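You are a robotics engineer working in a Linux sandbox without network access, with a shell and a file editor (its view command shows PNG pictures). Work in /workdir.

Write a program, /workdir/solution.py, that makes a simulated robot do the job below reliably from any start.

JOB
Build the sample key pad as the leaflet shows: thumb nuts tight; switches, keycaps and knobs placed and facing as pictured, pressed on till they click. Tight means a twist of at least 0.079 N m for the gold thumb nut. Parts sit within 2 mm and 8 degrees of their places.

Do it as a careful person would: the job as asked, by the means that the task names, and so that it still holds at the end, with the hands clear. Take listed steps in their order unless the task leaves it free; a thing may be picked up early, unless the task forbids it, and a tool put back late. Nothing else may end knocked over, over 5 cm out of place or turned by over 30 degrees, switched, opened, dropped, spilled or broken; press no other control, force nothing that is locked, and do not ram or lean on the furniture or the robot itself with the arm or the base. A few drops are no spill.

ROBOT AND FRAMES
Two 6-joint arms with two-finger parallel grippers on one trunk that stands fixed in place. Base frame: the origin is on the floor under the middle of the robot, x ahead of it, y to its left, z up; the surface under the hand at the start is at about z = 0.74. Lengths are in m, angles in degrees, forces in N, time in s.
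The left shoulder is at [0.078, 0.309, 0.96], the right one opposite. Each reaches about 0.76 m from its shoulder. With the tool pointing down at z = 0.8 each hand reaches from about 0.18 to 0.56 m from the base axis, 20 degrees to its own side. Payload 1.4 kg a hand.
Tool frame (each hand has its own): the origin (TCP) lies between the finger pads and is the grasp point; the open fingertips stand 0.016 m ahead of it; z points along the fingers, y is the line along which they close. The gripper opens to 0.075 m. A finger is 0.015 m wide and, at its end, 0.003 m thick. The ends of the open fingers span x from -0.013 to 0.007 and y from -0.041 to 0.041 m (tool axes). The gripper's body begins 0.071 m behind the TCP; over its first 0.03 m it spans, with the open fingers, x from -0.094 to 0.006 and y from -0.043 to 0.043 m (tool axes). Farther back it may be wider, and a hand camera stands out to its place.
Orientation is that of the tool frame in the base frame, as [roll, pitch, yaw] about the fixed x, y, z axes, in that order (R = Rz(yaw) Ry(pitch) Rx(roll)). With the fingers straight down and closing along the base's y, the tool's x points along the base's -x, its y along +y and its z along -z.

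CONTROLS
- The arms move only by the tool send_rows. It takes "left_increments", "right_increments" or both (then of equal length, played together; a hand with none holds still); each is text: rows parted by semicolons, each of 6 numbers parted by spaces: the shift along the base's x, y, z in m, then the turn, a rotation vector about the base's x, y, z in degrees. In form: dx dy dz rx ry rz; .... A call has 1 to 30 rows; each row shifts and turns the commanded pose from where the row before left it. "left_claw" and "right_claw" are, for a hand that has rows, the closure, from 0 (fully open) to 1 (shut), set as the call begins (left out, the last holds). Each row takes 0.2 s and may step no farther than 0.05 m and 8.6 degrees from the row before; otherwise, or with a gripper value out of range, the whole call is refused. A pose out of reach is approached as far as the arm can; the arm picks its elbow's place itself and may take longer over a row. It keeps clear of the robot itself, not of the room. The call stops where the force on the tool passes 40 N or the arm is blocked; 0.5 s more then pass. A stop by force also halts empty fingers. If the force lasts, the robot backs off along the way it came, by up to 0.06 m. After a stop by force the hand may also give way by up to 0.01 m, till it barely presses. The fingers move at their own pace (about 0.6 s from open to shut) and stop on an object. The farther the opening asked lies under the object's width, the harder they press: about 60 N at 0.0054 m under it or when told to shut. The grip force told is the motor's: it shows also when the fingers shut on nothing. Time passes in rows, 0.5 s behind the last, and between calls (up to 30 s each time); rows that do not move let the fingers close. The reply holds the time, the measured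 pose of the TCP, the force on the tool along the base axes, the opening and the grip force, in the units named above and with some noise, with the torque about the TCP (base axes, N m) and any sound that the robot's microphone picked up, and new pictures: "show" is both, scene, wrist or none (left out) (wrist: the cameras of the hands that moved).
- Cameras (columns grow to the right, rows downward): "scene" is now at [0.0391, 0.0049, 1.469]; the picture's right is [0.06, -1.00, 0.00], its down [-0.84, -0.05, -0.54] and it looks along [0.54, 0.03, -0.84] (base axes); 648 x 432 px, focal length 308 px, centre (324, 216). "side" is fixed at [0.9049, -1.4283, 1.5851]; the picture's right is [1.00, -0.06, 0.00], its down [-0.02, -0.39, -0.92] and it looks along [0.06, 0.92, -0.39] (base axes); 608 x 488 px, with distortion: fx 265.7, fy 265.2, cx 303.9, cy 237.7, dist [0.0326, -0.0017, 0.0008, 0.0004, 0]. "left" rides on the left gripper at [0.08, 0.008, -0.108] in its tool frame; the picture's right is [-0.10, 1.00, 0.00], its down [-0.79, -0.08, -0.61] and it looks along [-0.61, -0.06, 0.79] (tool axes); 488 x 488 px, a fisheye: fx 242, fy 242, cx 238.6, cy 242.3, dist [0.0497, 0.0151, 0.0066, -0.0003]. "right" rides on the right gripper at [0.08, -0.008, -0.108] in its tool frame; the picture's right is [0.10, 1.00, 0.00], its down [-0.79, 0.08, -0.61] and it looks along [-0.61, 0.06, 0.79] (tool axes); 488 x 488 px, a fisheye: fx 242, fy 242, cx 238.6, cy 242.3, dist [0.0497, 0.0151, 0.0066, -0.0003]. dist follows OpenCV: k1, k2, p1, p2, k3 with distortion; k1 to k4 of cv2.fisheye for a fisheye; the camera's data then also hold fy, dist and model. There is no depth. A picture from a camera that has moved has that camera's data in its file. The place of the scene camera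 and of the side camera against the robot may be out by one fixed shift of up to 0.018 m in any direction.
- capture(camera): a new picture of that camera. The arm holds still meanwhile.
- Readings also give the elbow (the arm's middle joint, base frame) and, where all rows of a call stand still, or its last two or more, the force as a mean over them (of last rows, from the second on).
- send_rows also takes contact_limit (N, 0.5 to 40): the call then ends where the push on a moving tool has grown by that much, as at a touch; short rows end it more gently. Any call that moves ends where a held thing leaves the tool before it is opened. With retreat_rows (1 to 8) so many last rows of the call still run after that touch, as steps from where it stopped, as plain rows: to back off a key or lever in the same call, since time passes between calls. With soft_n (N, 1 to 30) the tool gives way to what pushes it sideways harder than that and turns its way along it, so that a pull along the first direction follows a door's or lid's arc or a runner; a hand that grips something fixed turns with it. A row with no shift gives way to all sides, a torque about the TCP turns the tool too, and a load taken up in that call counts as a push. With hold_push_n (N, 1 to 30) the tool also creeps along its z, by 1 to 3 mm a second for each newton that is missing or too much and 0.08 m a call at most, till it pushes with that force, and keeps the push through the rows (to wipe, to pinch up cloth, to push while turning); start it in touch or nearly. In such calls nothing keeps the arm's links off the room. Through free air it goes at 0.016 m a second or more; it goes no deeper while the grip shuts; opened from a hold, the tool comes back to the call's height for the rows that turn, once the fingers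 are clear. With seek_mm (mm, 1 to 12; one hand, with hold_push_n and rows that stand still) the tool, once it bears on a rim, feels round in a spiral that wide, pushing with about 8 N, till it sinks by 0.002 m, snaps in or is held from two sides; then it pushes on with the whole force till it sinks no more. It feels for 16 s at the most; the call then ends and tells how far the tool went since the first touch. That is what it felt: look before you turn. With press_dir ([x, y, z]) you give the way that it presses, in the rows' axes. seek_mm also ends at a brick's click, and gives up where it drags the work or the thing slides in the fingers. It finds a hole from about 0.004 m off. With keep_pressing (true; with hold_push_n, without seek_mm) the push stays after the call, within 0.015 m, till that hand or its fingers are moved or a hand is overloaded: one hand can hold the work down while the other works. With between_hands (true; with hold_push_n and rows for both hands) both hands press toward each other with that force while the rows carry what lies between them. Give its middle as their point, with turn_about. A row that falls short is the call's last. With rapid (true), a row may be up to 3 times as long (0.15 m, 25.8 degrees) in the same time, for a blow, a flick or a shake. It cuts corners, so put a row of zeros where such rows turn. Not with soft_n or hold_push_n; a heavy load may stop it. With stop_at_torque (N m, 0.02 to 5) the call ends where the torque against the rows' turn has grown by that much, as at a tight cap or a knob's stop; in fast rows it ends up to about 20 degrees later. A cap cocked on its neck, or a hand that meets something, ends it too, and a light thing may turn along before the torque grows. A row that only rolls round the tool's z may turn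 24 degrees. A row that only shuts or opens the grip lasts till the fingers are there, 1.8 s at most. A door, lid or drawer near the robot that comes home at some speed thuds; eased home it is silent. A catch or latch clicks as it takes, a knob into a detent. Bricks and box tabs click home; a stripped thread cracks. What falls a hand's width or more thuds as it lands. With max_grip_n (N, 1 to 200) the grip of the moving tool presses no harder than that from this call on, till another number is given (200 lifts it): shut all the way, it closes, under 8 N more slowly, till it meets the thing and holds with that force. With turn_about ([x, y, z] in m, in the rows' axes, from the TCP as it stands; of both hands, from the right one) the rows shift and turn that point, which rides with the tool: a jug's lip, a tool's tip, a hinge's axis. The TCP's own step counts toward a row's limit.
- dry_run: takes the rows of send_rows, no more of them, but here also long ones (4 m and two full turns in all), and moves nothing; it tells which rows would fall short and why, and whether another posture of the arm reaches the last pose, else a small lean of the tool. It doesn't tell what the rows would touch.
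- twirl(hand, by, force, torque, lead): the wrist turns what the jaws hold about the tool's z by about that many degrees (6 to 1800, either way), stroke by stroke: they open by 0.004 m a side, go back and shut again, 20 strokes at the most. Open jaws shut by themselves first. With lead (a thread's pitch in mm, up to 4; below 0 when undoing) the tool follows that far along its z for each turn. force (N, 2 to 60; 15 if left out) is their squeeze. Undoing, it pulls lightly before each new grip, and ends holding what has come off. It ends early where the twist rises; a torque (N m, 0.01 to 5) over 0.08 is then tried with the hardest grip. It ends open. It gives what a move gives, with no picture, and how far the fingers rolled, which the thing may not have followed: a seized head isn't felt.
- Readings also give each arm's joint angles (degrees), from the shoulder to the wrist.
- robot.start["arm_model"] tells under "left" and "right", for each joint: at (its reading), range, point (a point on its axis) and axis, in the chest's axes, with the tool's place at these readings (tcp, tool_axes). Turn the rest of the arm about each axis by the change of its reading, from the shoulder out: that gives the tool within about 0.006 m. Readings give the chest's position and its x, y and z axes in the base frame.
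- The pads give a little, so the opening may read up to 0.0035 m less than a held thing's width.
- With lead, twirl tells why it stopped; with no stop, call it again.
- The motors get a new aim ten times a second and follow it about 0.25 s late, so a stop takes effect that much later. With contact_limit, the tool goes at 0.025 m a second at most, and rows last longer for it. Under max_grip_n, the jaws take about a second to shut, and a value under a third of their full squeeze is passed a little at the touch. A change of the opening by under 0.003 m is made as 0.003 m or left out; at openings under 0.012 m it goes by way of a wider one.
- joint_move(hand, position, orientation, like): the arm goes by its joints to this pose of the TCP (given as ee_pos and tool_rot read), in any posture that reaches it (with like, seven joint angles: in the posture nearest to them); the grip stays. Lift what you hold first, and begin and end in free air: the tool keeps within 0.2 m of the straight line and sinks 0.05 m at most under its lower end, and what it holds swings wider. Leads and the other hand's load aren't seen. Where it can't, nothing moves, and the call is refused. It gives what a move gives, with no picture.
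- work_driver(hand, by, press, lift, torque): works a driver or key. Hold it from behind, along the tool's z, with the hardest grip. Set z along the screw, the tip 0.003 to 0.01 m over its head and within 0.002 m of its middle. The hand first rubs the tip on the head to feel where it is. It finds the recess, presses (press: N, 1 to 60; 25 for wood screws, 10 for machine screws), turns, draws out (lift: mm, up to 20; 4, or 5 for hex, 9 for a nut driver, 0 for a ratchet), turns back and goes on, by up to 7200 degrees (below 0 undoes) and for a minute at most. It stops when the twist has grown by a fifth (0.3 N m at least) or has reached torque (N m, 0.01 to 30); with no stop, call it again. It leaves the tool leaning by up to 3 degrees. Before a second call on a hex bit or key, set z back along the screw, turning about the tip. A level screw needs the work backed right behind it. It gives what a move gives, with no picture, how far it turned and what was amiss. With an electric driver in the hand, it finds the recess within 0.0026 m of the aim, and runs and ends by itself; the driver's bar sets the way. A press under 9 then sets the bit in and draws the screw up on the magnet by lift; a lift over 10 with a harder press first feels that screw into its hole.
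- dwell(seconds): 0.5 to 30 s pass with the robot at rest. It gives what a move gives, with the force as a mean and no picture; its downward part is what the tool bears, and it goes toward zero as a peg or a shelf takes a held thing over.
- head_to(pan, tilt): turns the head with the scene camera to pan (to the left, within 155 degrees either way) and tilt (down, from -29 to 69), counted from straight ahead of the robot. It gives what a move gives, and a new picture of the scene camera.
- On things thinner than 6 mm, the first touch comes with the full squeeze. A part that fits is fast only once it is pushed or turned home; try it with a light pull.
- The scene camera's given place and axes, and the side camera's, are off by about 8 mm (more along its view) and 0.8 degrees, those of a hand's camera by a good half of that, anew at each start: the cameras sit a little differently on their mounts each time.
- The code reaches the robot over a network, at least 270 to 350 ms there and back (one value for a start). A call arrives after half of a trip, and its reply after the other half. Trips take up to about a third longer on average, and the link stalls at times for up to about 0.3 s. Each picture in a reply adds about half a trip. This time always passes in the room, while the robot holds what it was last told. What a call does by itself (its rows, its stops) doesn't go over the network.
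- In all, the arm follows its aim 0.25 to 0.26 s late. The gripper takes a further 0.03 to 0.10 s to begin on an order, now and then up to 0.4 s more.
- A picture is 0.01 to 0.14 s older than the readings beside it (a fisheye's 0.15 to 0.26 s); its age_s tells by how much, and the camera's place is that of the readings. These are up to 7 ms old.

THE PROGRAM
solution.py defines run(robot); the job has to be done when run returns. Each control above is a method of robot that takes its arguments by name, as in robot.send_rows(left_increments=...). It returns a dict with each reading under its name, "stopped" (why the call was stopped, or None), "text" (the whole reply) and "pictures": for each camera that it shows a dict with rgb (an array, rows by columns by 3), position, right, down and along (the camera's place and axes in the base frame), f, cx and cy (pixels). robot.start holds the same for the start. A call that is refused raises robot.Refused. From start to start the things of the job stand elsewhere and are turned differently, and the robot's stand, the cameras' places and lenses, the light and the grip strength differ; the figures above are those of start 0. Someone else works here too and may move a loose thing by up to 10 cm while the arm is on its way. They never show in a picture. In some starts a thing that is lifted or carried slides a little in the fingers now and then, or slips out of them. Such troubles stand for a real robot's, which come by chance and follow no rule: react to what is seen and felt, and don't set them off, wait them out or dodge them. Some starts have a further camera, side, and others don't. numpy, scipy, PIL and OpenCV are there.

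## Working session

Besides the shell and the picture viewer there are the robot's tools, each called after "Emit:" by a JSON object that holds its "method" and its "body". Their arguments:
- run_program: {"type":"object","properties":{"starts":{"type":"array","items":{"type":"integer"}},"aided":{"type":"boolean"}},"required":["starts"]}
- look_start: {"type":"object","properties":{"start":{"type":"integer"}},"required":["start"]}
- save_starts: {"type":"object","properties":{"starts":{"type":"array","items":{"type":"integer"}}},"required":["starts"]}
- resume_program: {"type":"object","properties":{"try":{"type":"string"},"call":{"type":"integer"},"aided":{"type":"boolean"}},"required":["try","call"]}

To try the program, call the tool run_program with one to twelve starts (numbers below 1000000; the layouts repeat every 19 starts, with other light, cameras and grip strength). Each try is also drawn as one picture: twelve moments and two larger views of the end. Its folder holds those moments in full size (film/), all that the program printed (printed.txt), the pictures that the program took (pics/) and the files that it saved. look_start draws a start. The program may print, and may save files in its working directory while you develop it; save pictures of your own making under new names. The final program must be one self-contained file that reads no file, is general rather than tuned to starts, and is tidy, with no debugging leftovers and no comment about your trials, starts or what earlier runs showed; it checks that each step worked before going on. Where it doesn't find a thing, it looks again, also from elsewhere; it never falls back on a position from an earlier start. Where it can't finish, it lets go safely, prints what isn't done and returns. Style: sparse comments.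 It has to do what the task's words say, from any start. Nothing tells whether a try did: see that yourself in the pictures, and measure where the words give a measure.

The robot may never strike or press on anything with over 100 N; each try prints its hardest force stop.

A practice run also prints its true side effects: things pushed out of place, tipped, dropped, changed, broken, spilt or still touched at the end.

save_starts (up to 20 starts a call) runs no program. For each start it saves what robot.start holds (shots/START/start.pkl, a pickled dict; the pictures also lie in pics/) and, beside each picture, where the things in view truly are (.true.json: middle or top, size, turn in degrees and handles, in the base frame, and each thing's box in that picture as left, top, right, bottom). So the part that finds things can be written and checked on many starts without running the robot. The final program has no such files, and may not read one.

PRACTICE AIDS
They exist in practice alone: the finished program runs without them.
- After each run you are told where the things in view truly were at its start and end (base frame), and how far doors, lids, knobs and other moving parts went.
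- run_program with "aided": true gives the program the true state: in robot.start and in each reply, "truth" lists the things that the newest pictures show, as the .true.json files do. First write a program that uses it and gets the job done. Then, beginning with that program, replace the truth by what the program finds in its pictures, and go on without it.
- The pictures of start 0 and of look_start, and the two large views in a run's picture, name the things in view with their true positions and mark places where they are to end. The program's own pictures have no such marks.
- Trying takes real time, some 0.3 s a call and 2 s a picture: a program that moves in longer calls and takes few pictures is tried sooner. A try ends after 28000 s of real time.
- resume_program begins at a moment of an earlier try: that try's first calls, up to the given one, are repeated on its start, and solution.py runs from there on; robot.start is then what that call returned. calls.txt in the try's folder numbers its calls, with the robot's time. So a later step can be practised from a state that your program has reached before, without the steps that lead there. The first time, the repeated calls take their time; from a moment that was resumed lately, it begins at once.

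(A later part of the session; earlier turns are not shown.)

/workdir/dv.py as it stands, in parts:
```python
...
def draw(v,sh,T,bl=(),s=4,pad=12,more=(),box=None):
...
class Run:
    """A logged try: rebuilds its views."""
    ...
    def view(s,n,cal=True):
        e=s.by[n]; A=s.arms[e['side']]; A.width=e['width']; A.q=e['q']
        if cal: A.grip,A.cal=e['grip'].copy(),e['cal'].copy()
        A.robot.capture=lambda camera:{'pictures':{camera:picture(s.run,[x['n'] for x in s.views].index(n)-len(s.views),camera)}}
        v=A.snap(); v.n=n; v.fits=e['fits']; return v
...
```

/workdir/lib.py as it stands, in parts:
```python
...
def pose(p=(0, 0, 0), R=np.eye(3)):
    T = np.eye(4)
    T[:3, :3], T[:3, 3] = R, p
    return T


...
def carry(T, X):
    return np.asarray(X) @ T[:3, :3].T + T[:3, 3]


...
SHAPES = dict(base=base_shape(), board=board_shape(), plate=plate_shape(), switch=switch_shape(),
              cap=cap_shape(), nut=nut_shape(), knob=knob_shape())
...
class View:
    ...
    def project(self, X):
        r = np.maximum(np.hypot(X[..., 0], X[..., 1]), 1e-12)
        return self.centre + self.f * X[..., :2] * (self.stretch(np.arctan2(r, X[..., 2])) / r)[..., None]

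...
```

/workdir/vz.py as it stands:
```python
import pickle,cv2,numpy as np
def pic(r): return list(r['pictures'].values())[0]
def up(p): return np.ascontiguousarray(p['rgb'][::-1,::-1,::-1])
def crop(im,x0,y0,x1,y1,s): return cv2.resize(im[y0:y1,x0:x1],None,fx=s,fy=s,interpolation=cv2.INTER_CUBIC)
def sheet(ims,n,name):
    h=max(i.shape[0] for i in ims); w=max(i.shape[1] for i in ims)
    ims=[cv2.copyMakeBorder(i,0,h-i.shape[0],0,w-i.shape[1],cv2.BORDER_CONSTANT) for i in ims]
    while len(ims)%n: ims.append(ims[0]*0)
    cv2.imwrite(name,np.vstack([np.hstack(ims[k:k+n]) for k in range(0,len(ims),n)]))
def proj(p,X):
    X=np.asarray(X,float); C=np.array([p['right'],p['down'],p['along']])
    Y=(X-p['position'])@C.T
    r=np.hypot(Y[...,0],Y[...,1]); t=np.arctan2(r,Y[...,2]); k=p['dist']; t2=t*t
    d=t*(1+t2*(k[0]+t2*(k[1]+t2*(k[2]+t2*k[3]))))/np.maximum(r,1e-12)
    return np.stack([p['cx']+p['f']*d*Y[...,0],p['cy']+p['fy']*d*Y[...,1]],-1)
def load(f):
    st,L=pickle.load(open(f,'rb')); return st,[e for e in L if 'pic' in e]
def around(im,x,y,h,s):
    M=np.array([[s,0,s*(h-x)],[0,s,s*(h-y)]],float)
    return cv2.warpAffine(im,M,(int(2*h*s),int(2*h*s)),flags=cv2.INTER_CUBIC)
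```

```bash
cd /workdir && D=$(ls -d runs/* | tail -1); echo $D; cut -c1-120 $D/dev.txt; export OMP_NUM_THREADS=1; python3 - <<'E'
from dv import *
R=Run('017_start0'); D=pickle.load(open('runs/017_start0/data.pkl','rb')); ims=[]
for kind in ('nut','knob','switch','cap'):
    row=[]
    for k,n,T in D:
        if k==kind:
            v=R.view(n); c=v.project(carry(T,[0,0,.007])); row.append(draw(v,SHAPES['nut'],pose([9,0,1]),s=5,box=np.r_[c.round()-23,c.round()+23]))
    ims+=(row+[row[0]*0]*7)[:7]
sheet(ims,7,'v/a.png')
E
```

```text
runs/017_start0
[191 371s] see gold thumb nut q 0.69 n 73 moved [-1.02  3.85 -1.24 -0.2  -0.06 -0.23]
[193 374s] see gold thumb nut q 0.68 n 73 moved [ 2.    0.09 -1.05 -0.18  0.1   0.2 ]
[195 378s] see gold thumb nut q 0.85 n 60 moved [-0.34  0.84 -1.5   0.06  0.01 -0.24]
[198 387s] see gold thumb nut q 0.70 n 69 moved [-2.08 -2.19 -2.38  0.02  0.   -0.67]
[200 392s] see gold thumb nut q 0.74 n 74 moved [ 1.85 -0.93  1.64  0.17 -0.02  1.37]
[202 395s] see gold thumb nut q 0.82 n 74 moved [-0.85  0.6   0.9   0.09  0.02  0.2 ]
[204 399s] see gold thumb nut q 0.65 n 73 moved [-0.05 -0.27 -1.56  0.   -0.02 -0.3 ]
[206 402s] see plain silver knob q 0.49 n 89 moved [-2.81 -5.81  2.26 -0.11 -0.04  0.86]
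[208 405s] see plain silver knob q 0.52 n 90 moved [-3.13 -6.07  0.46  0.05  0.07 -0.17]
[210 409s] see plain silver knob q 0.84 n 72 moved [-1.76 -3.26  2.85  0.15 -0.14 -0.09]
[213 417s] see plain silver knob q 0.69 n 86 moved [-0.18 -0.27 -0.16 -0.07 -0.07  0.21]
[215 422s] see plain silver knob q 0.58 n 90 moved [-2.04 -1.88 -3.17 -0.    0.19 -0.26]
[217 425s] see plain silver knob q 0.69 n 90 moved [-2.03  1.76 -0.24  0.12  0.28  0.06]
[219 430s] see plain silver knob q 0.50 n 90 moved [ 3.51 -3.17  1.72  0.15  0.05  0.41]
[221 432s] see blue key switch q 0.69 n 204 moved [-2.64  3.66 -0.9  -0.09 -0.14  0.34]
[223 436s] see blue key switch q 0.69 n 207 moved [ 0.44  0.35 -0.57 -0.02 -0.12 -0.11]
[225 440s] see blue key switch q 0.65 n 148 moved [-0.68 -0.09  0.39  0.05  0.01 -0.22]
[228 448s] see blue key switch q 0.68 n 187 moved [-0.49 -1.24 -0.45  0.06  0.06  0.23]
[230 452s] see blue key switch q 0.55 n 189 moved [ 0.55  1.83  0.74 -0.2  -0.06 -0.64]
[232 455s] see blue key switch q 0.68 n 161 moved [ 1.    1.47  0.21 -0.07  0.12  0.66]
[234 460s] see blue key switch q 0.58 n 187 moved [-2.07 -2.77 -0.03 -0.15 -0.21 -1.17]
[236 463s] see grey skip keycap q 0.64 n 147 moved [-5.51  2.61 -1.37  0.01  0.17  0.09]
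[238 466s] see grey skip keycap q 0.54 n 128 moved [ 1.23  0.85 -0.19  0.06  0.05 -0.44]
[240 470s] see grey skip keycap q 0.62 n 152 moved [ 1.45  0.43 -1.29 -0.05 -0.02 -0.08]
[243 479s] see grey skip keycap q 0.67 n 164 moved [-0.73 -1.51 -0.11  0.26  0.13  0.22]
[245 482s] see grey skip keycap q 0.85 n 129 moved [ 0.6   2.66  0.56  0.14  0.19 -0.15]
[247 486s] see grey skip keycap q 0.78 n 123 moved [ 0.59  0.49  0.09 -0.02  0.04  0.02]
[249 490s] see grey skip keycap q 0.58 n 129 moved [-2.19 -1.96  0.45  0.09  0.06 -0.54]
[252 496s] see plate q 0.74 n 498 moved [ 1.41  0.8   0.08 -0.44 -0.08 -0.24]
[254 500s] see plate q 0.80 n 368 moved [-2.48 -1.26  1.04  0.43 -0.38  0.36]
[256 504s] see plate q 0.81 n 513 moved [ 1.91  0.72 -1.26 -0.49  0.23 -0.34]
[258 506s] see plate q 0.89 n 581 moved [-1.42 -1.46 -0.14  0.03  0.01  0.33]
[260 511s] see plate q 0.67 n 420 moved [ 1.39  0.1   0.88  0.13 -0.26  0.08]
```

```bash
cd /workdir && wc -l src/*.py exp/*.py *.py && cat src/a_geo.py src/b_shapes.py
```

```text
    66 src/a_geo.py
   168 src/b_shapes.py
   142 src/c_view.py
   280 src/d_arm.py
    61 src/e_world.py
    60 src/f_plan.py
   134 src/g_bench.py
    24 exp/e1.py
    37 exp/e2.py
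    92 exp/h1.py
    22 exp/survey.py
   116 exp/x.py
    14 an1.py
     9 an2.py
    47 an3.py
    46 an4.py
    51 an5.py
    40 an6.py
    25 an7.py
   104 dev.py
    44 dv.py
    39 e.py
    24 exp_head.py
    64 geo.py
    35 kin.py
    18 lay.py
   911 lib.py
   159 mod0.py
  1131 solution.py
    16 t1.py
    12 t2.py
    10 t3.py
    12 t4.py
    21 t5.py
     2 tab.py
    20 vz.py
  4056 total
import cv2
import numpy as np
from scipy.spatial import ConvexHull
from scipy.spatial.transform import Rotation

MM = 1e-3
UP = np.array([0., 0., 1.])
TABLE = 0.74


def turn(w):
    t = np.sqrt(np.dot(w, w))
    if t < 1e-12:
        return np.eye(3)
    K = np.array([[0, -w[2], w[1]], [w[2], 0, -w[0]], [-w[1], w[0], 0]]) / t
    return np.eye(3) + np.sin(t) * K + (1 - np.cos(t)) * K @ K


def rotvec(R):
    return Rotation.from_matrix(R).as_rotvec()


def rx(deg):
    return turn([np.radians(deg), 0, 0])


def ry(deg):
    return turn([0, np.radians(deg), 0])


def rz(deg):
    return turn([0, 0, np.radians(deg)])


def pose(p=(0, 0, 0), R=np.eye(3)):
    T = np.eye(4)
    T[:3, :3], T[:3, 3] = R, p
    return T


def inv(T):
    return pose(-T[:3, :3].T @ T[:3, 3], T[:3, :3].T)


def carry(T, X):
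    return np.asarray(X) @ T[:3, :3].T + T[:3, 3]


def nudge(T, d):
    """T moved by d = (shift, rotation vector) in its own axes."""
    return T @ pose(d[:3], turn(d[3:]))


def offset(A, B):
    """The d for which nudge(A, d) is B."""
    D = inv(A) @ B
    return np.r_[D[:3, 3], rotvec(D[:3, :3])]


def unit(v):
    v = np.asarray(v, float)
    return v / np.maximum(np.linalg.norm(v, axis=-1, keepdims=True), 1e-12)


def yaw_of(T):
    return np.degrees(np.arctan2(T[1, 0], T[0, 0]))


# ---------------------------------------------------------------- shapes (drawn in mm)

def square(a, b=None, x=0, y=0):
    b = a if b is None else b
    return np.array([[-a, -b], [a, -b], [a, b], [-a, b]]) / 2 + [x, y]


def circle(d, x=0, y=0, n=24):
    t = np.arange(n) * 2 * np.pi / n
    return d / 2 * np.c_[np.cos(t), np.sin(t)] + [x, y]


def rounded(a, b, r):
    arc = circle(2 * r, n=12)
    return np.vstack([arc[np.arange(k, k + 4) % 12] + c
                      for k, c in zip((6, 9, 0, 3), square(a - 2 * r, b - 2 * r))])


class Shape:
    """Points along the edges of a thing, and the convex solids that hide what lies behind it."""

    def __init__(self, step=2):
        self.step, self.solids = step * MM, []
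        self.points, self.along, self.face1, self.face2 = (np.zeros((0, 3)) for _ in range(4))
        self.smooth = np.zeros(0, bool)

    def edge(self, a, b, face1, face2, smooth=False):
        n = max(1, round(np.linalg.norm(b - a) / self.step))
        self.points = np.vstack([self.points, a + np.outer((np.arange(n) + .5) / n, b - a)])
        self.along = np.vstack([self.along, np.tile(unit(b - a), (n, 1))])
        self.face1 = np.vstack([self.face1, np.tile(face1, (n, 1))])
        self.face2 = np.vstack([self.face2, np.tile(face2, (n, 1))])
        self.smooth = np.r_[self.smooth, np.full(n, smooth)]

    def loft(self, *rings, smooth=False, edges=True, solid=True, soft=()):
        """A convex body through (height, outline) rings; soft rings show only in silhouette."""
        V = [np.c_[ring, np.full(len(ring), z)] * MM for z, ring in rings]
        n = len(V[0])
        sides = [unit(np.cross(np.roll(a, -1, 0) - a, b - a)) for a, b in zip(V, V[1:])]
        faces = [np.tile(-UP, (n, 1))] + sides + [np.tile(UP, (n, 1))]
        for k, v in enumerate(V if edges else []):
            for i in range(n):
                self.edge(v[i], v[(i + 1) % n], faces[k][i], faces[k + 1][i], k in soft)
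                if k:
                    self.edge(V[k - 1][i], v[i], sides[k - 1][i - 1], sides[k - 1][i], smooth)
        if solid:
            normals, corners = np.vstack(sides + [UP, -UP]), np.vstack(V)
            self.solids.append((normals, (corners @ normals.T).max(0), corners))
        return self

    def prism(self, z0, z1, outline, **kw):
        return self.loft((z0, outline), (z1, outline), **kw)

    def mark(self, z, outline, face=UP):
        v = np.c_[outline, np.full(len(outline), z)] * MM
        for i in range(len(v)):
            self.edge(v[i - 1], v[i], face, face)
        return self

    def add(self, other, T=np.eye(4)):
        R = T[:3, :3]
        self.points = np.vstack([self.points, carry(T, other.points)])
        for name in ('along', 'face1', 'face2'):
            setattr(self, name, np.vstack([getattr(self, name), getattr(other, name) @ R.T]))
        self.smooth = np.r_[self.smooth, other.smooth]
        self.solids += moved(other.solids, T)
        return self

    def corners(self):
        return np.vstack([s[2] for s in self.solids])


def moved(solids, T):
    R = T[:3, :3]
    return [(A @ R.T, b + A @ R.T @ T[:3, 3], carry(T, V)) for A, b, V in solids]


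def hidden(solids, X, grow=0.):
    """Which points X the solids hide from the origin."""
    out, rays = np.zeros(len(X), bool), unit(X)
    for A, b, V in solids:
        axis = unit(V.mean(0))
        cone = np.arccos((unit(V) @ axis).min()) + .05
        i = np.flatnonzero(~out & (rays @ axis > np.cos(cone)))
        slope = X[i] @ A.T
        t = (b + grow) / np.where(np.abs(slope) < 1e-12, 1e-12, slope)
        out[i] = np.where(slope < 0, t, 0).max(1).clip(0) < np.where(slope >= 0, t, 1).min(1).clip(None, 1)
    return out


STUDS, SHAFTS = (-85, 85), (28, 56)
KEYS = tuple(-58 + 19.05 * k for k in range(4))
DECK, RAILS, STUD_TOP = 12, 16, 30
BOARD_THICK, PLATE_THICK, SHAFT_TOP = 1.6, 5, 19.6
PLATE_TOP = RAILS + BOARD_THICK + PLATE_THICK


def base_shape():
    s = Shape().prism(2, DECK, rounded(190, 50, 5), smooth=True)
    for x in STUDS:
        s.prism(DECK, RAILS, square(140, 5, 0, np.sign(x) * 14))
        s.prism(DECK, RAILS, circle(9.5, x, n=6))
        s.prism(RAILS, STUD_TOP - .5, circle(4, x, n=12), smooth=True)
    return s.mark(DECK, square(60, 6.2, -50, -21.9))


def board_shape():
    s = Shape().prism(0, BOARD_THICK, square(186, 44), soft=(0,))
    for x in STUDS:
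        s.mark(BOARD_THICK, circle(4.7, x, n=8)).mark(BOARD_THICK, circle(9.4, x, n=16))
    for x in KEYS:
        s.mark(BOARD_THICK, circle(3.5, x, n=8)).mark(BOARD_THICK, circle(8.2, x, n=16))
    for x in SHAFTS:
        s.prism(BOARD_THICK, 7.6, square(12, x=x))
        s.prism(7.6, SHAFT_TOP - .5, circle(5.9, x, n=12), smooth=True)
    return s


def plate_shape():
    s = Shape().prism(0, PLATE_THICK, square(188, 46), solid=False)
    holes = sorted([(x, 4.6) for x in STUDS] + [(x, 14.3) for x in KEYS] + [(x, 14.7) for x in SHAFTS])
    for x, size in holes:
        s.mark(PLATE_THICK, square(size, x=x) if size > 5 else circle(size, x, n=8))
    for x in KEYS:
        s.mark(PLATE_THICK, square(14, 7, x, -16.5))
    ends = [-94] + [x + side * size / 2 for x, size in holes for side in (-1, 1)] + [94]
    bars = [square(b - a, 16, (a + b) / 2) for a, b in zip(ends[::2], ends[1::2])]
    bars += [square(188, 15.8, 0, side * 15.1) for side in (-1, 1)]
    bars += [square(6, 6, x, side * 5.3) for x in STUDS for side in (-1, 1)]
    for bar in bars:
        s.prism(0, PLATE_THICK, bar, edges=False)
    return s


def switch_shape():
    s = Shape(1).prism(0, 5, square(14))
    s.loft((5, square(15.6)), (8.4, square(15.6)), (11, square(13.4)), soft=(1,))
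    return s.prism(11, 15, square(4, 1.3)).prism(11, 15, square(1.3, 4))


def cap_shape():
    return Shape(1).loft((0, square(18)), (6.5, square(18)), (10.4, square(14.6)), soft=(1,))


def nut_shape():
    return Shape(1).prism(0, 14.3, circle(14, n=32), smooth=True)


def knob_shape():
    return Shape(1).loft((0, circle(18, n=40)), (15.6, circle(16.5, n=40)), smooth=True)


def hand_shape(width, edges=False):
    """The fingers at this opening, and the gripper's body, in the tool frame."""
    s = Shape(1)
    for side in (-1, 1):
        def ring(z, far, near, thick):
            return z, square(near - far, thick, (near + far) / 2, side * (width / MM + thick) / 2)
        knee, root = ring(-10.8, -25.6, 6.5, 7.6), ring(-30, -32.7, 7.1, 14.8)
        s.loft(knee, ring(16, -5.3, 6.5, 2.7), edges=edges, smooth=True, soft=(0, 1))
        s.loft(root, knee, edges=False).loft(ring(-66, -80, 10, 34), root, edges=False)
    return s.prism(-200, -55, square(108, 150, -42), edges=False)


SHAPES = dict(base=base_shape(), board=board_shape(), plate=plate_shape(), switch=switch_shape(),
              cap=cap_shape(), nut=nut_shape(), knob=knob_shape())
```

```bash
cd /workdir && cat src/c_view.py src/d_arm.py
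```

```text
# ---------------------------------------------------------------- pictures

GAMMA = 1.5


def spread(shift, tilt, yaw=None, height=None):
    """Standard deviations of a pose: mm, and degrees."""
    return np.r_[np.array([shift, shift, shift if height is None else height]) * MM,
                 np.radians([tilt, tilt, tilt if yaw is None else yaw])]


class Fit:
    def __init__(self, T, info=np.zeros((6, 6)), quality=0., count=0):
        self.T, self.info, self.quality, self.count = T, info, quality, count


class View:
    """A picture of a hand camera. Poses here are in the camera's frame."""

    def __init__(self, picture):
        self.rgb = picture['rgb'].astype(np.float32)
        self.f = np.array([picture['f'], picture.get('fy', picture['f'])])
        self.centre = np.array([picture['cx'], picture['cy']])
        self.dist = np.asarray(picture.get('dist', np.zeros(4)))
        axes = np.array([picture[k] for k in ('right', 'down', 'along')]).T
        self.told = pose(picture['position'], Rotation.from_matrix(axes).as_matrix())
        self.size = np.array(self.rgb.shape[1::-1])
        self.gain = 130 / max(np.median(self.rgb[20:200, 120:370, 1]), 30)
        self.soft = cv2.GaussianBlur((self.rgb * self.gain / 130) ** GAMMA, (0, 0), .6)
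        self.slopes = {}

    def stretch(self, t):
        k, t2 = self.dist, t * t
        return t * (1 + t2 * (k[0] + t2 * (k[1] + t2 * (k[2] + t2 * k[3]))))

    def project(self, X):
        r = np.maximum(np.hypot(X[..., 0], X[..., 1]), 1e-12)
        return self.centre + self.f * X[..., :2] * (self.stretch(np.arctan2(r, X[..., 2])) / r)[..., None]

    def rays(self, uv):
        p = (np.asarray(uv, float) - self.centre) / self.f
        angles = np.linspace(0, 1.4, 500)
        t = np.interp(np.linalg.norm(p, axis=-1), self.stretch(angles), angles)[..., None]
        return np.concatenate([unit(p) * np.sin(t), np.cos(t)], -1)

    def inside(self, uv, margin=4):
        return ((uv > margin) & (uv < self.size - 1 - margin)).all(-1) & \
            (np.linalg.norm((uv - self.centre) / self.f, axis=-1) < 1.12)

    def sample(self, image, uv, how=cv2.INTER_LINEAR):
        uv = uv.astype(np.float32)
        return cv2.remap(image, uv[..., 0], uv[..., 1], how, borderMode=cv2.BORDER_REPLICATE)

    def visible(self, shape, T, blockers):
        eye = unit(inv(T)[:3, 3] - shape.points)
        a, b = (eye * shape.face1).sum(1), (eye * shape.face2).sum(1)
        i = np.flatnonzero(np.where(shape.smooth, a * b < 0, np.maximum(a, b) > .08))
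        i = i[self.inside(self.project(carry(T, shape.points[i])))]
        i = i[~hidden(blockers, carry(T, shape.points[i]), .7 * MM)]
        return i[~hidden(moved(shape.solids, T), carry(T, shape.points[i]), -.1 * MM)]

    def outline(self, shape, T, i):
        """Pixels, edge normals and the pixels' derivatives by the pose."""
        P = shape.points[i]
        moves = [shape.along[i]] + [np.broadcast_to(e, P.shape) for e in np.eye(3)] + \
            [np.cross(e, P) for e in np.eye(3)]
        uv = self.project(carry(T, P))
        d = (self.project(carry(T, P + 1e-5 * np.array(moves))) - uv) / 1e-5
        return uv, unit(d[0])[:, ::-1] * [-1, 1], d[1:].transpose(1, 2, 0)

    def nearest_edges(self, uv, normal, reach):
        steps = np.arange(-reach - 1, reach + 1.01, .5)
        line = uv[:, None] + steps[:, None] * normal[:, None]
        side = (normal[:, ::-1] * [-1, 1])[:, None]
        profile = sum(self.sample(self.soft, line + k * side, cv2.INTER_CUBIC) for k in (-1, 0, 1)) / 3
        slope = np.linalg.norm(profile[:, 2:] - profile[:, :-2], axis=2)
        strength = slope[:, 1:-1] * 130 / GAMMA / (profile[:, 2:-2].max(2).clip(0) + .1) ** (1 - 1 / GAMMA)
        peak = (slope[:, 1:-1] >= slope[:, :-2]) & (slope[:, 1:-1] > slope[:, 2:])
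        score = peak * np.minimum(strength, 25) * np.exp(-.5 * (steps[2:-2] / (.6 * reach)) ** 2)
        row, j = np.arange(len(uv)), score.argmax(1)
        a, b, c = (slope[row, j + k] for k in range(3))
        weight = peak[row, j] * np.clip((strength[row, j] - 3) / 10, 0, 1)
        return steps[j + 2] + (.25 * (a - c) / np.minimum(a - 2 * b + c, -1e-9)).clip(-.3, .3), weight

    def refine(self, shape, T, prior, sigma, blockers, reaches=(3, 2, 1.5, 1.5)):
        stiff = np.diag(1 / sigma ** 2)
        for k, reach in enumerate(reaches):
            if k % 2 == 0:
                i = self.visible(shape, T, blockers)
            if len(i) < 12:
                return Fit(T)
            uv, normal, J = self.outline(shape, T, i)
            J = np.einsum('na,nak->nk', normal, J)
            gap, sure = self.nearest_edges(uv, normal, reach)
            d, off = np.zeros(6), offset(prior, T)
            for _ in range(4):
                w = sure / (1 + ((gap - J @ d) / (.3 * reach)) ** 2) ** 2 / .4 ** 2
                info = (J.T * w) @ J
                d = np.linalg.solve(info + stiff, (J.T * w) @ gap - stiff @ off)
            T = nudge(T, d)
        hits = sure * np.exp(-.5 * ((gap - J @ d) / .5) ** 2)
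        return Fit(T, info, float(hits.mean()), len(i))

    def slope_image(self, blur):
        if blur not in self.slopes:
            g = cv2.GaussianBlur(self.rgb * self.gain, (0, 0), blur) * blur / 8
            self.slopes[blur] = cv2.Sobel(g, cv2.CV_32F, 1, 0), cv2.Sobel(g, cv2.CV_32F, 0, 1)
        return self.slopes[blur]

    def guesses(self, shape, T, sigma, blockers, keep):
        """The poses about T whose edges best fall on the picture's."""
        i = self.visible(shape, T, blockers)
        if len(i) < 12:
            return []
        rng = np.random.default_rng(0)
        uv, normal, J = self.outline(shape, T, rng.permutation(i)[:120])
        normal = normal.astype(np.float32)
        J = (J * sigma).astype(np.float32)
        swing = np.sqrt((J ** 2).sum(1).mean(0))
        best = np.zeros((1, 6))
        for blur, jitter in ((2., np.ones(6) * 1.2), (2., 2.5 / swing), (1., 1.2 / swing), (1., .7 / swing)):
            jitter = np.minimum(jitter, 1.2 if len(best) == 1 else .6)
            count = 1200 if len(best) == 1 else 20
            d = np.vstack([best, np.repeat(best, count, 0) + rng.normal(size=(len(best) * count, 6)) * jitter])
            at = uv + (J.reshape(-1, 6) @ d.T.astype(np.float32)).T.reshape(len(d), -1, 2)
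            gx, gy = (self.sample(g, at, cv2.INTER_NEAREST) for g in self.slope_image(blur))
            across = gx * normal[:, :1] + gy * normal[:, 1:]
            score = np.sqrt(np.einsum('abc,abc->ab', across, across)).clip(0, 12).mean(1)
            best = d[np.argsort(-score + .03 * (d ** 2).sum(1))[:30]]
        apart = []
        for d in best:
            if all(np.linalg.norm((d - e) * swing) > 1.5 for e in apart):
                apart.append(d)
        return [nudge(T, d * sigma) for d in apart[:keep]]

    def locate(self, shape, T, sigma, blockers, keep=3):
        """The best fit of the shape near T, which is known to within sigma."""
        starts = [T] + self.guesses(shape, T, sigma, blockers, keep)
        fits = [self.refine(shape, S, T, sigma, blockers) for S in starts]
        return max(fits, key=lambda f: f.quality - .004 * ((offset(T, f.T) / sigma) ** 2).sum())


# ---------------------------------------------------------------- arms

JOINTS = [0, 1, 3, 4, 5, 6]
DOWN = np.diag([-1., 1., -1.])
TIP = np.array([2, 0, 16]) * MM
OPEN = 0.075
CAL_SIGMA = np.r_[np.radians([1.5, 1.5, 2, 4, 2, 2.5]), np.radians([3, 3, 5]), [3 * MM] * 3, np.radians([.5] * 3)]
CRUISE = TABLE + .11
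LAG, SCATTER = np.radians([[.2, .6, .33, .15, .37, .33], [.12, .15, .2, .15, .1, .16]])
RUN_UP = np.radians(.8)
SUBSETS = np.array([[k >> j & 1 for j in range(6)] for k in range(1, 64)])


def facing(heading, pitch=0, roll=0):
    """Fingers down, the camera behind them as seen along the heading; pitch swings them forward."""
    return rz(heading) @ ry(-pitch) @ rx(roll) @ DOWN


def lifted(T, dz):
    return pose(dz * UP) @ T


class Stuck(Exception):
    """A step did not work out."""


class Arm:
    """Joint angles are as read; tool and camera poses are the true ones, by the calibration."""

    def __init__(self, robot, side):
        self.robot, self.side, self.sign = robot, side, 1 if side == 'left' else -1
        start = robot.start
        model, chest = start['arm_model'][side], np.array(start['chest position'])
        self.home, self.limits = np.radians(model['at'])[JOINTS], np.radians(model['range'])[JOINTS]
        self.pivots, self.axes = np.array(model['point'])[JOINTS] + chest, unit(np.array(model['axis'])[JOINTS])
        self.flange = pose(model['tcp'] + chest, Rotation.from_matrix(np.transpose(model['tool_axes'])).as_matrix())
        self.read(start)
        self.mount = inv(self.chain(self.q)[0]) @ View(start['pictures'][side]).told
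        self.grip = inv(self.mount)
        self.cal = np.zeros(15)
        self.held = self.hold = None
        self.believe(self.q)

    def chain(self, q):
        R, t, pivots, axes = np.eye(3), np.zeros(3), np.zeros((6, 3)), np.zeros((6, 3))
        for j in range(6):
            pivots[j], axes[j] = R @ self.pivots[j] + t, R @ self.axes[j]
            R = R @ turn(self.axes[j] * (q[j] - self.home[j]))
            t = pivots[j] - R @ self.pivots[j]
        return pose(t, R) @ self.flange, pivots, axes

    def levers(self, q):
        """How gravity loads the shoulder, the elbow and the wrist."""
        T, pivots, axes = self.chain(q)
        return np.cross(axes[1:4], carry(T, [-.03, 0, -.1]) - pivots[1:4])[:, 2] + [.3, .2, 0]

    def bent(self, q, levers=None):
        return q + self.cal[:6] + np.r_[0, self.cal[6:9] * (self.levers(q) if levers is None else levers), 0, 0]

    def camera(self, q):
        return nudge(self.chain(self.bent(q))[0] @ self.mount, self.cal[9:])

    def tool(self, q=None):
        return self.camera(self.q if q is None else q) @ self.grip

    def nominal(self, T, q):
        """Joint angles near q that put the uncalibrated tool at T, or None."""
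        q = q.copy()
        for _ in range(25):
            now, pivots, axes = self.chain(q)
            error = np.r_[T[:3, 3] - now[:3, 3], rotvec(T[:3, :3] @ now[:3, :3].T)]
            if np.abs(error).max() < 1e-6:
                return q
            J = np.vstack([np.cross(axes, now[:3, 3] - pivots).T, axes.T])
            step = np.linalg.solve(J.T @ J + 1e-7 * np.eye(6), J.T @ error)
            q += step * min(1, .5 / np.abs(step).max())
            q[2] = max(q[2], np.radians(16))
        return None

    def solve(self, T, seed=None):
        """Joint angles that put the true tool at T, or None."""
        goal = T @ inv(nudge(self.mount, self.cal[9:]) @ self.grip)
        if seed is None:
            wrist = carry(goal, [-.044, 0, -.165]) - self.pivots[0]
            if np.hypot(*wrist[:2]) > .62:
                return None
            heading = np.arctan2(wrist[1], wrist[0])
            local = turn(-heading * UP) @ goal[:3, :3]
            roll = np.arctan2(local[1, 0], local[1, 1])
            seed = np.r_[-self.sign * heading, np.radians([40, 70, 55, 90]), self.sign * -roll]
        bent = self.nominal(goal, seed)
        if bent is None:
            return None
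        q = bent - self.cal[:6]
        for _ in range(2):
            q = q + bent - self.bent(q)
        return q

    def slack(self, q):
        """Degrees to the nearest joint limit or to the stretched elbow."""
        return np.degrees(min((q - self.limits[:, 0]).min(), (self.limits[:, 1] - q).min(), q[2] - np.radians(18)))

    def reaches(self, T, margin=5):
        """The joint angles for T if it is safely within reach and clear of the bench and the stand."""
        body = carry(T, [[.085, 0, -.11], [-.094, .06, -.07], [-.094, -.06, -.07], [0, .07, -.07], [0, -.07, -.07]])
        if (body[:, 2] < TABLE + .022).any() or ((body[:, 0] < .21) & (body[:, 2] < .9)).any():
            return None
        q = self.solve(T)
        return q if q is not None and self.slack(q) > margin else None

    def read(self, reply):
        self.reply, name = reply, self.side + '_'
        q = np.radians(reply[name + 'joint angles'])[JOINTS]
        T, pivots, axes = self.chain(q)
        R = Rotation.from_euler('xyz', reply[name + 'tool_rot'], degrees=True).as_matrix()
        J = np.vstack([np.cross(axes, T[:3, 3] - pivots).T * 15, axes.T, np.eye(6)])
        error = np.r_[(reply[name + 'ee_pos'] - T[:3, 3]) * 15, rotvec(R @ T[:3, :3].T), np.zeros(6)]
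        self.q = q + np.linalg.lstsq(J, error, rcond=None)[0]
        self.width, self.force = reply[name + 'width'], np.array(reply[name + 'ft_force'])

    def send(self, commands, claw=None, **options):
        """Play joint-space commands as rows. Returns the text of the replies."""
        rows, text = [], ''
        for q in commands:
            T = self.chain(q)[0]
            while True:
                step = np.r_[(T - self.aim)[:3, 3], np.degrees(rotvec(T[:3, :3] @ self.aim[:3, :3].T))]
                n = int(max(np.linalg.norm(step[:3]) / .048, np.linalg.norm(step[3:]) / 8.4)) + 1
                step = np.r_[(step[:3] / n).round(4), (step[3:] / n).round(2)]  # the robot keeps no more digits
                self.aim = pose(self.aim[:3, 3] + step[:3], turn(np.radians(step[3:])) @ self.aim[:3, :3])
                rows.append(' '.join('%.4f' % v for v in step))
                if n == 1:
                    break
        self.command = commands[-1].copy()
        if claw is not None:
            options[self.side + '_claw'] = float(np.clip(1 - claw / OPEN, 0, 1))
        for k in range(0, len(rows), 30):
            options[self.side + '_increments'] = ';'.join(rows[k:k + 30])
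            self.read(self.robot.send_rows(**options))
            text += self.reply['text']
            if self.reply['stopped'] or 'out of reach' in text:
                self.believe(self.q)
                break
        return text

    def believe(self, command):
        self.command, self.aim = command.copy(), self.chain(command)[0]

    def path(self, q, T, step):
        """Joint angles on a way from q to T that does not dip under the straight line."""
        goal = self.solve(T)
        if goal is None or self.slack(goal) < 0:
            raise Stuck('the %s arm cannot reach there' % self.side)
        now, far = self.tool(q), np.degrees(np.abs(goal - q).max())
        d = offset(now, T)
        n = int(max(np.linalg.norm(d[:3]) / step, far / 7.5)) + 1
        way = []
        for s in np.arange(1, n) / n:
            between = q + s * (goal - q)
            S = nudge(now, s * d) if far < 25 else self.tool(between)
            S[2, 3] = max(S[2, 3], now[2, 3] + s * (T[2, 3] - now[2, 3]))
            better = self.solve(S, between)
            way.append(between if better is None or self.slack(better) < 0 else better)
        return way + [goal]

    def lead(self, way):
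        """Commands that run ahead of the way by what friction holds each joint back."""
        commands, last, play = [], self.q, np.zeros(6)
        for q in way:
            play = np.clip(play + (q - last) / np.radians(.25), -1, 1)
            commands.append(q + play * LAG)
            last = q
        return commands

    def go(self, *poses, step=.03, **options):
        """Move through the poses in free air."""
        way = [self.q]
        for T in poses:
            way += self.path(way[-1], T, step)
        commands = self.lead(way[1:])
        text = self.send(commands + commands[-1:], **options)
        if self.reply['stopped'] or 'out of reach' in text:
            raise Stuck('the %s arm was stopped on its way' % self.side)
        return text

    def bearing(self, point):
        return np.degrees(np.arctan2(*(point[:2] - self.pivots[0, :2])[::-1]))

    def viewpoint(self, point, swing, lean=0, height=.23):
        """A pose within reach that has the point in the clear part of the picture, or None."""
        bearing = self.bearing(point)
        for more in range(0, 50, 5):
            R = rz(bearing) @ ry(-lean - more) @ facing(swing * self.sign)
            sight = R @ unit([-.17, 0, 1])
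            T = pose(point + sight * height / sight[2] - R @ self.mount[:3, 3], R)
            if self.reaches(T) is not None:
                return T
        return None

    def above(self, T, height):
        """T raised to the height, and drawn in toward the shoulder as far as need be."""
        S = lifted(T, max(0, height - T[2, 3]))
        inward = unit((self.pivots[0] - T[:3, 3]) * [1, 1, 0])
        for k in range(12):
            if self.reaches(pose(k * .01 * inward) @ S, 2) is not None:
                return pose(k * .01 * inward) @ S
        return S

    def travel(self, T, height=CRUISE, **options):
        """Up, across and down to T."""
        now = self.tool()
        d = offset(now, T)
        near = np.hypot(*(T - now)[:2, 3]) < .02 and np.linalg.norm(d[3:]) < .15
        way = [] if near else [self.above(S, height) for S in (now, T) if S[2, 3] < height - .005]
        return self.go(*way, T, **options)

    def park(self):
        T = pose([.26, self.sign * .42, .97], facing(self.sign * 20))
        if np.linalg.norm((self.tool() - T)[:3, 3]) > .04:
            self.travel(T, step=.045)

    def miss(self, T, points):
        return carry(T, points) - carry(self.tool(), points)

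    def settle(self, T, across=.5, height=1., tilt=1., points=(TIP,), tries=8):
        """Bring the tool points within so many mm of their places at T, and the tool within so many degrees.

        A joint cannot creep: it backs off and comes again, landing a little differently each time.
        So as few joints as possible are moved, while friction holds the others.
        """
        scale = np.r_[np.tile([across, across, height], len(points)) * MM, np.radians([tilt] * 3)]
        lag = LAG.copy()
        for left in range(tries, -1, -1):
            now = self.tool()
            error = np.r_[self.miss(T, points).ravel(), rotvec(T[:3, :3] @ now[:3, :3].T)] / scale
            parts = error.reshape(-1, 3)
            if np.hypot(parts[:, 0], parts[:, 1]).max() < 1 and np.abs(parts[:, 2]).max() < 1:
                return True
            if not left:
                return False
            _, pivots, axes = self.chain(self.bent(self.q))
            J = np.vstack([np.cross(axes, p - pivots).T for p in carry(now, points)] + [axes.T]) / scale[:, None]
            plans = []
            for moving in SUBSETS:
                dq = np.linalg.lstsq(J * moving, error, rcond=None)[0] * moving
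                plans.append((((error - J @ dq) ** 2).sum() + .25 * ((J * moving * SCATTER) ** 2).sum(), moving, dq))
            _, moving, dq = min(plans, key=lambda plan: plan[0])
            rise = J[2:-3:3].sum(0)
            way = moving * np.where(np.abs(rise) * height > 60, -np.sign(rise), np.where(dq < 0, -1, 1))
            start = way * np.maximum(way * dq + 2 * LAG * (way * dq < RUN_UP), RUN_UP + 2 * LAG)
            goal = self.q + dq + way * lag
            self.send([goal - start * s for s in (1, 1, .7, .4, .2, 0, 0)])
            lag += .4 * moving * (way * (self.command - self.q) - lag)

    def jaws(self, width, force=200):
        self.send([self.command] * 2, claw=width, max_grip_n=force)

    def snap(self):
        view = View(self.robot.capture(camera=self.side)['pictures'][self.side])
        view.arm, view.q = self, self.nominal(view.told @ inv(self.mount), self.q)
        view.hand = moved(hand_shape(self.width).solids, self.grip)
        self.q = view.q
        return view

    def find_fingers(self, views):
        """Where the open fingers are in the camera's frame."""
        shape, sigma = hand_shape(self.width, edges=True), spread(4, .05)
        tips = Shape().add(shape)
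        keep = shape.points[:, 2] > 13 * MM
        for name in ('points', 'along', 'face1', 'face2', 'smooth'):
            setattr(tips, name, np.repeat(getattr(shape, name)[keep], 2, 0))
        tips.solids = []
        shape.add(tips)
        fits = sorted((v.locate(shape, inv(self.mount), sigma, [], 6) for v in views), key=lambda f: -f.quality)
        good = [offset(inv(self.mount), f.T) for f in fits if f.quality > fits[0].quality - .1]
        self.grip = nudge(inv(self.mount), np.median(good, 0))
        for view in views:
            view.hand = moved(hand_shape(self.width).solids, self.grip)
```

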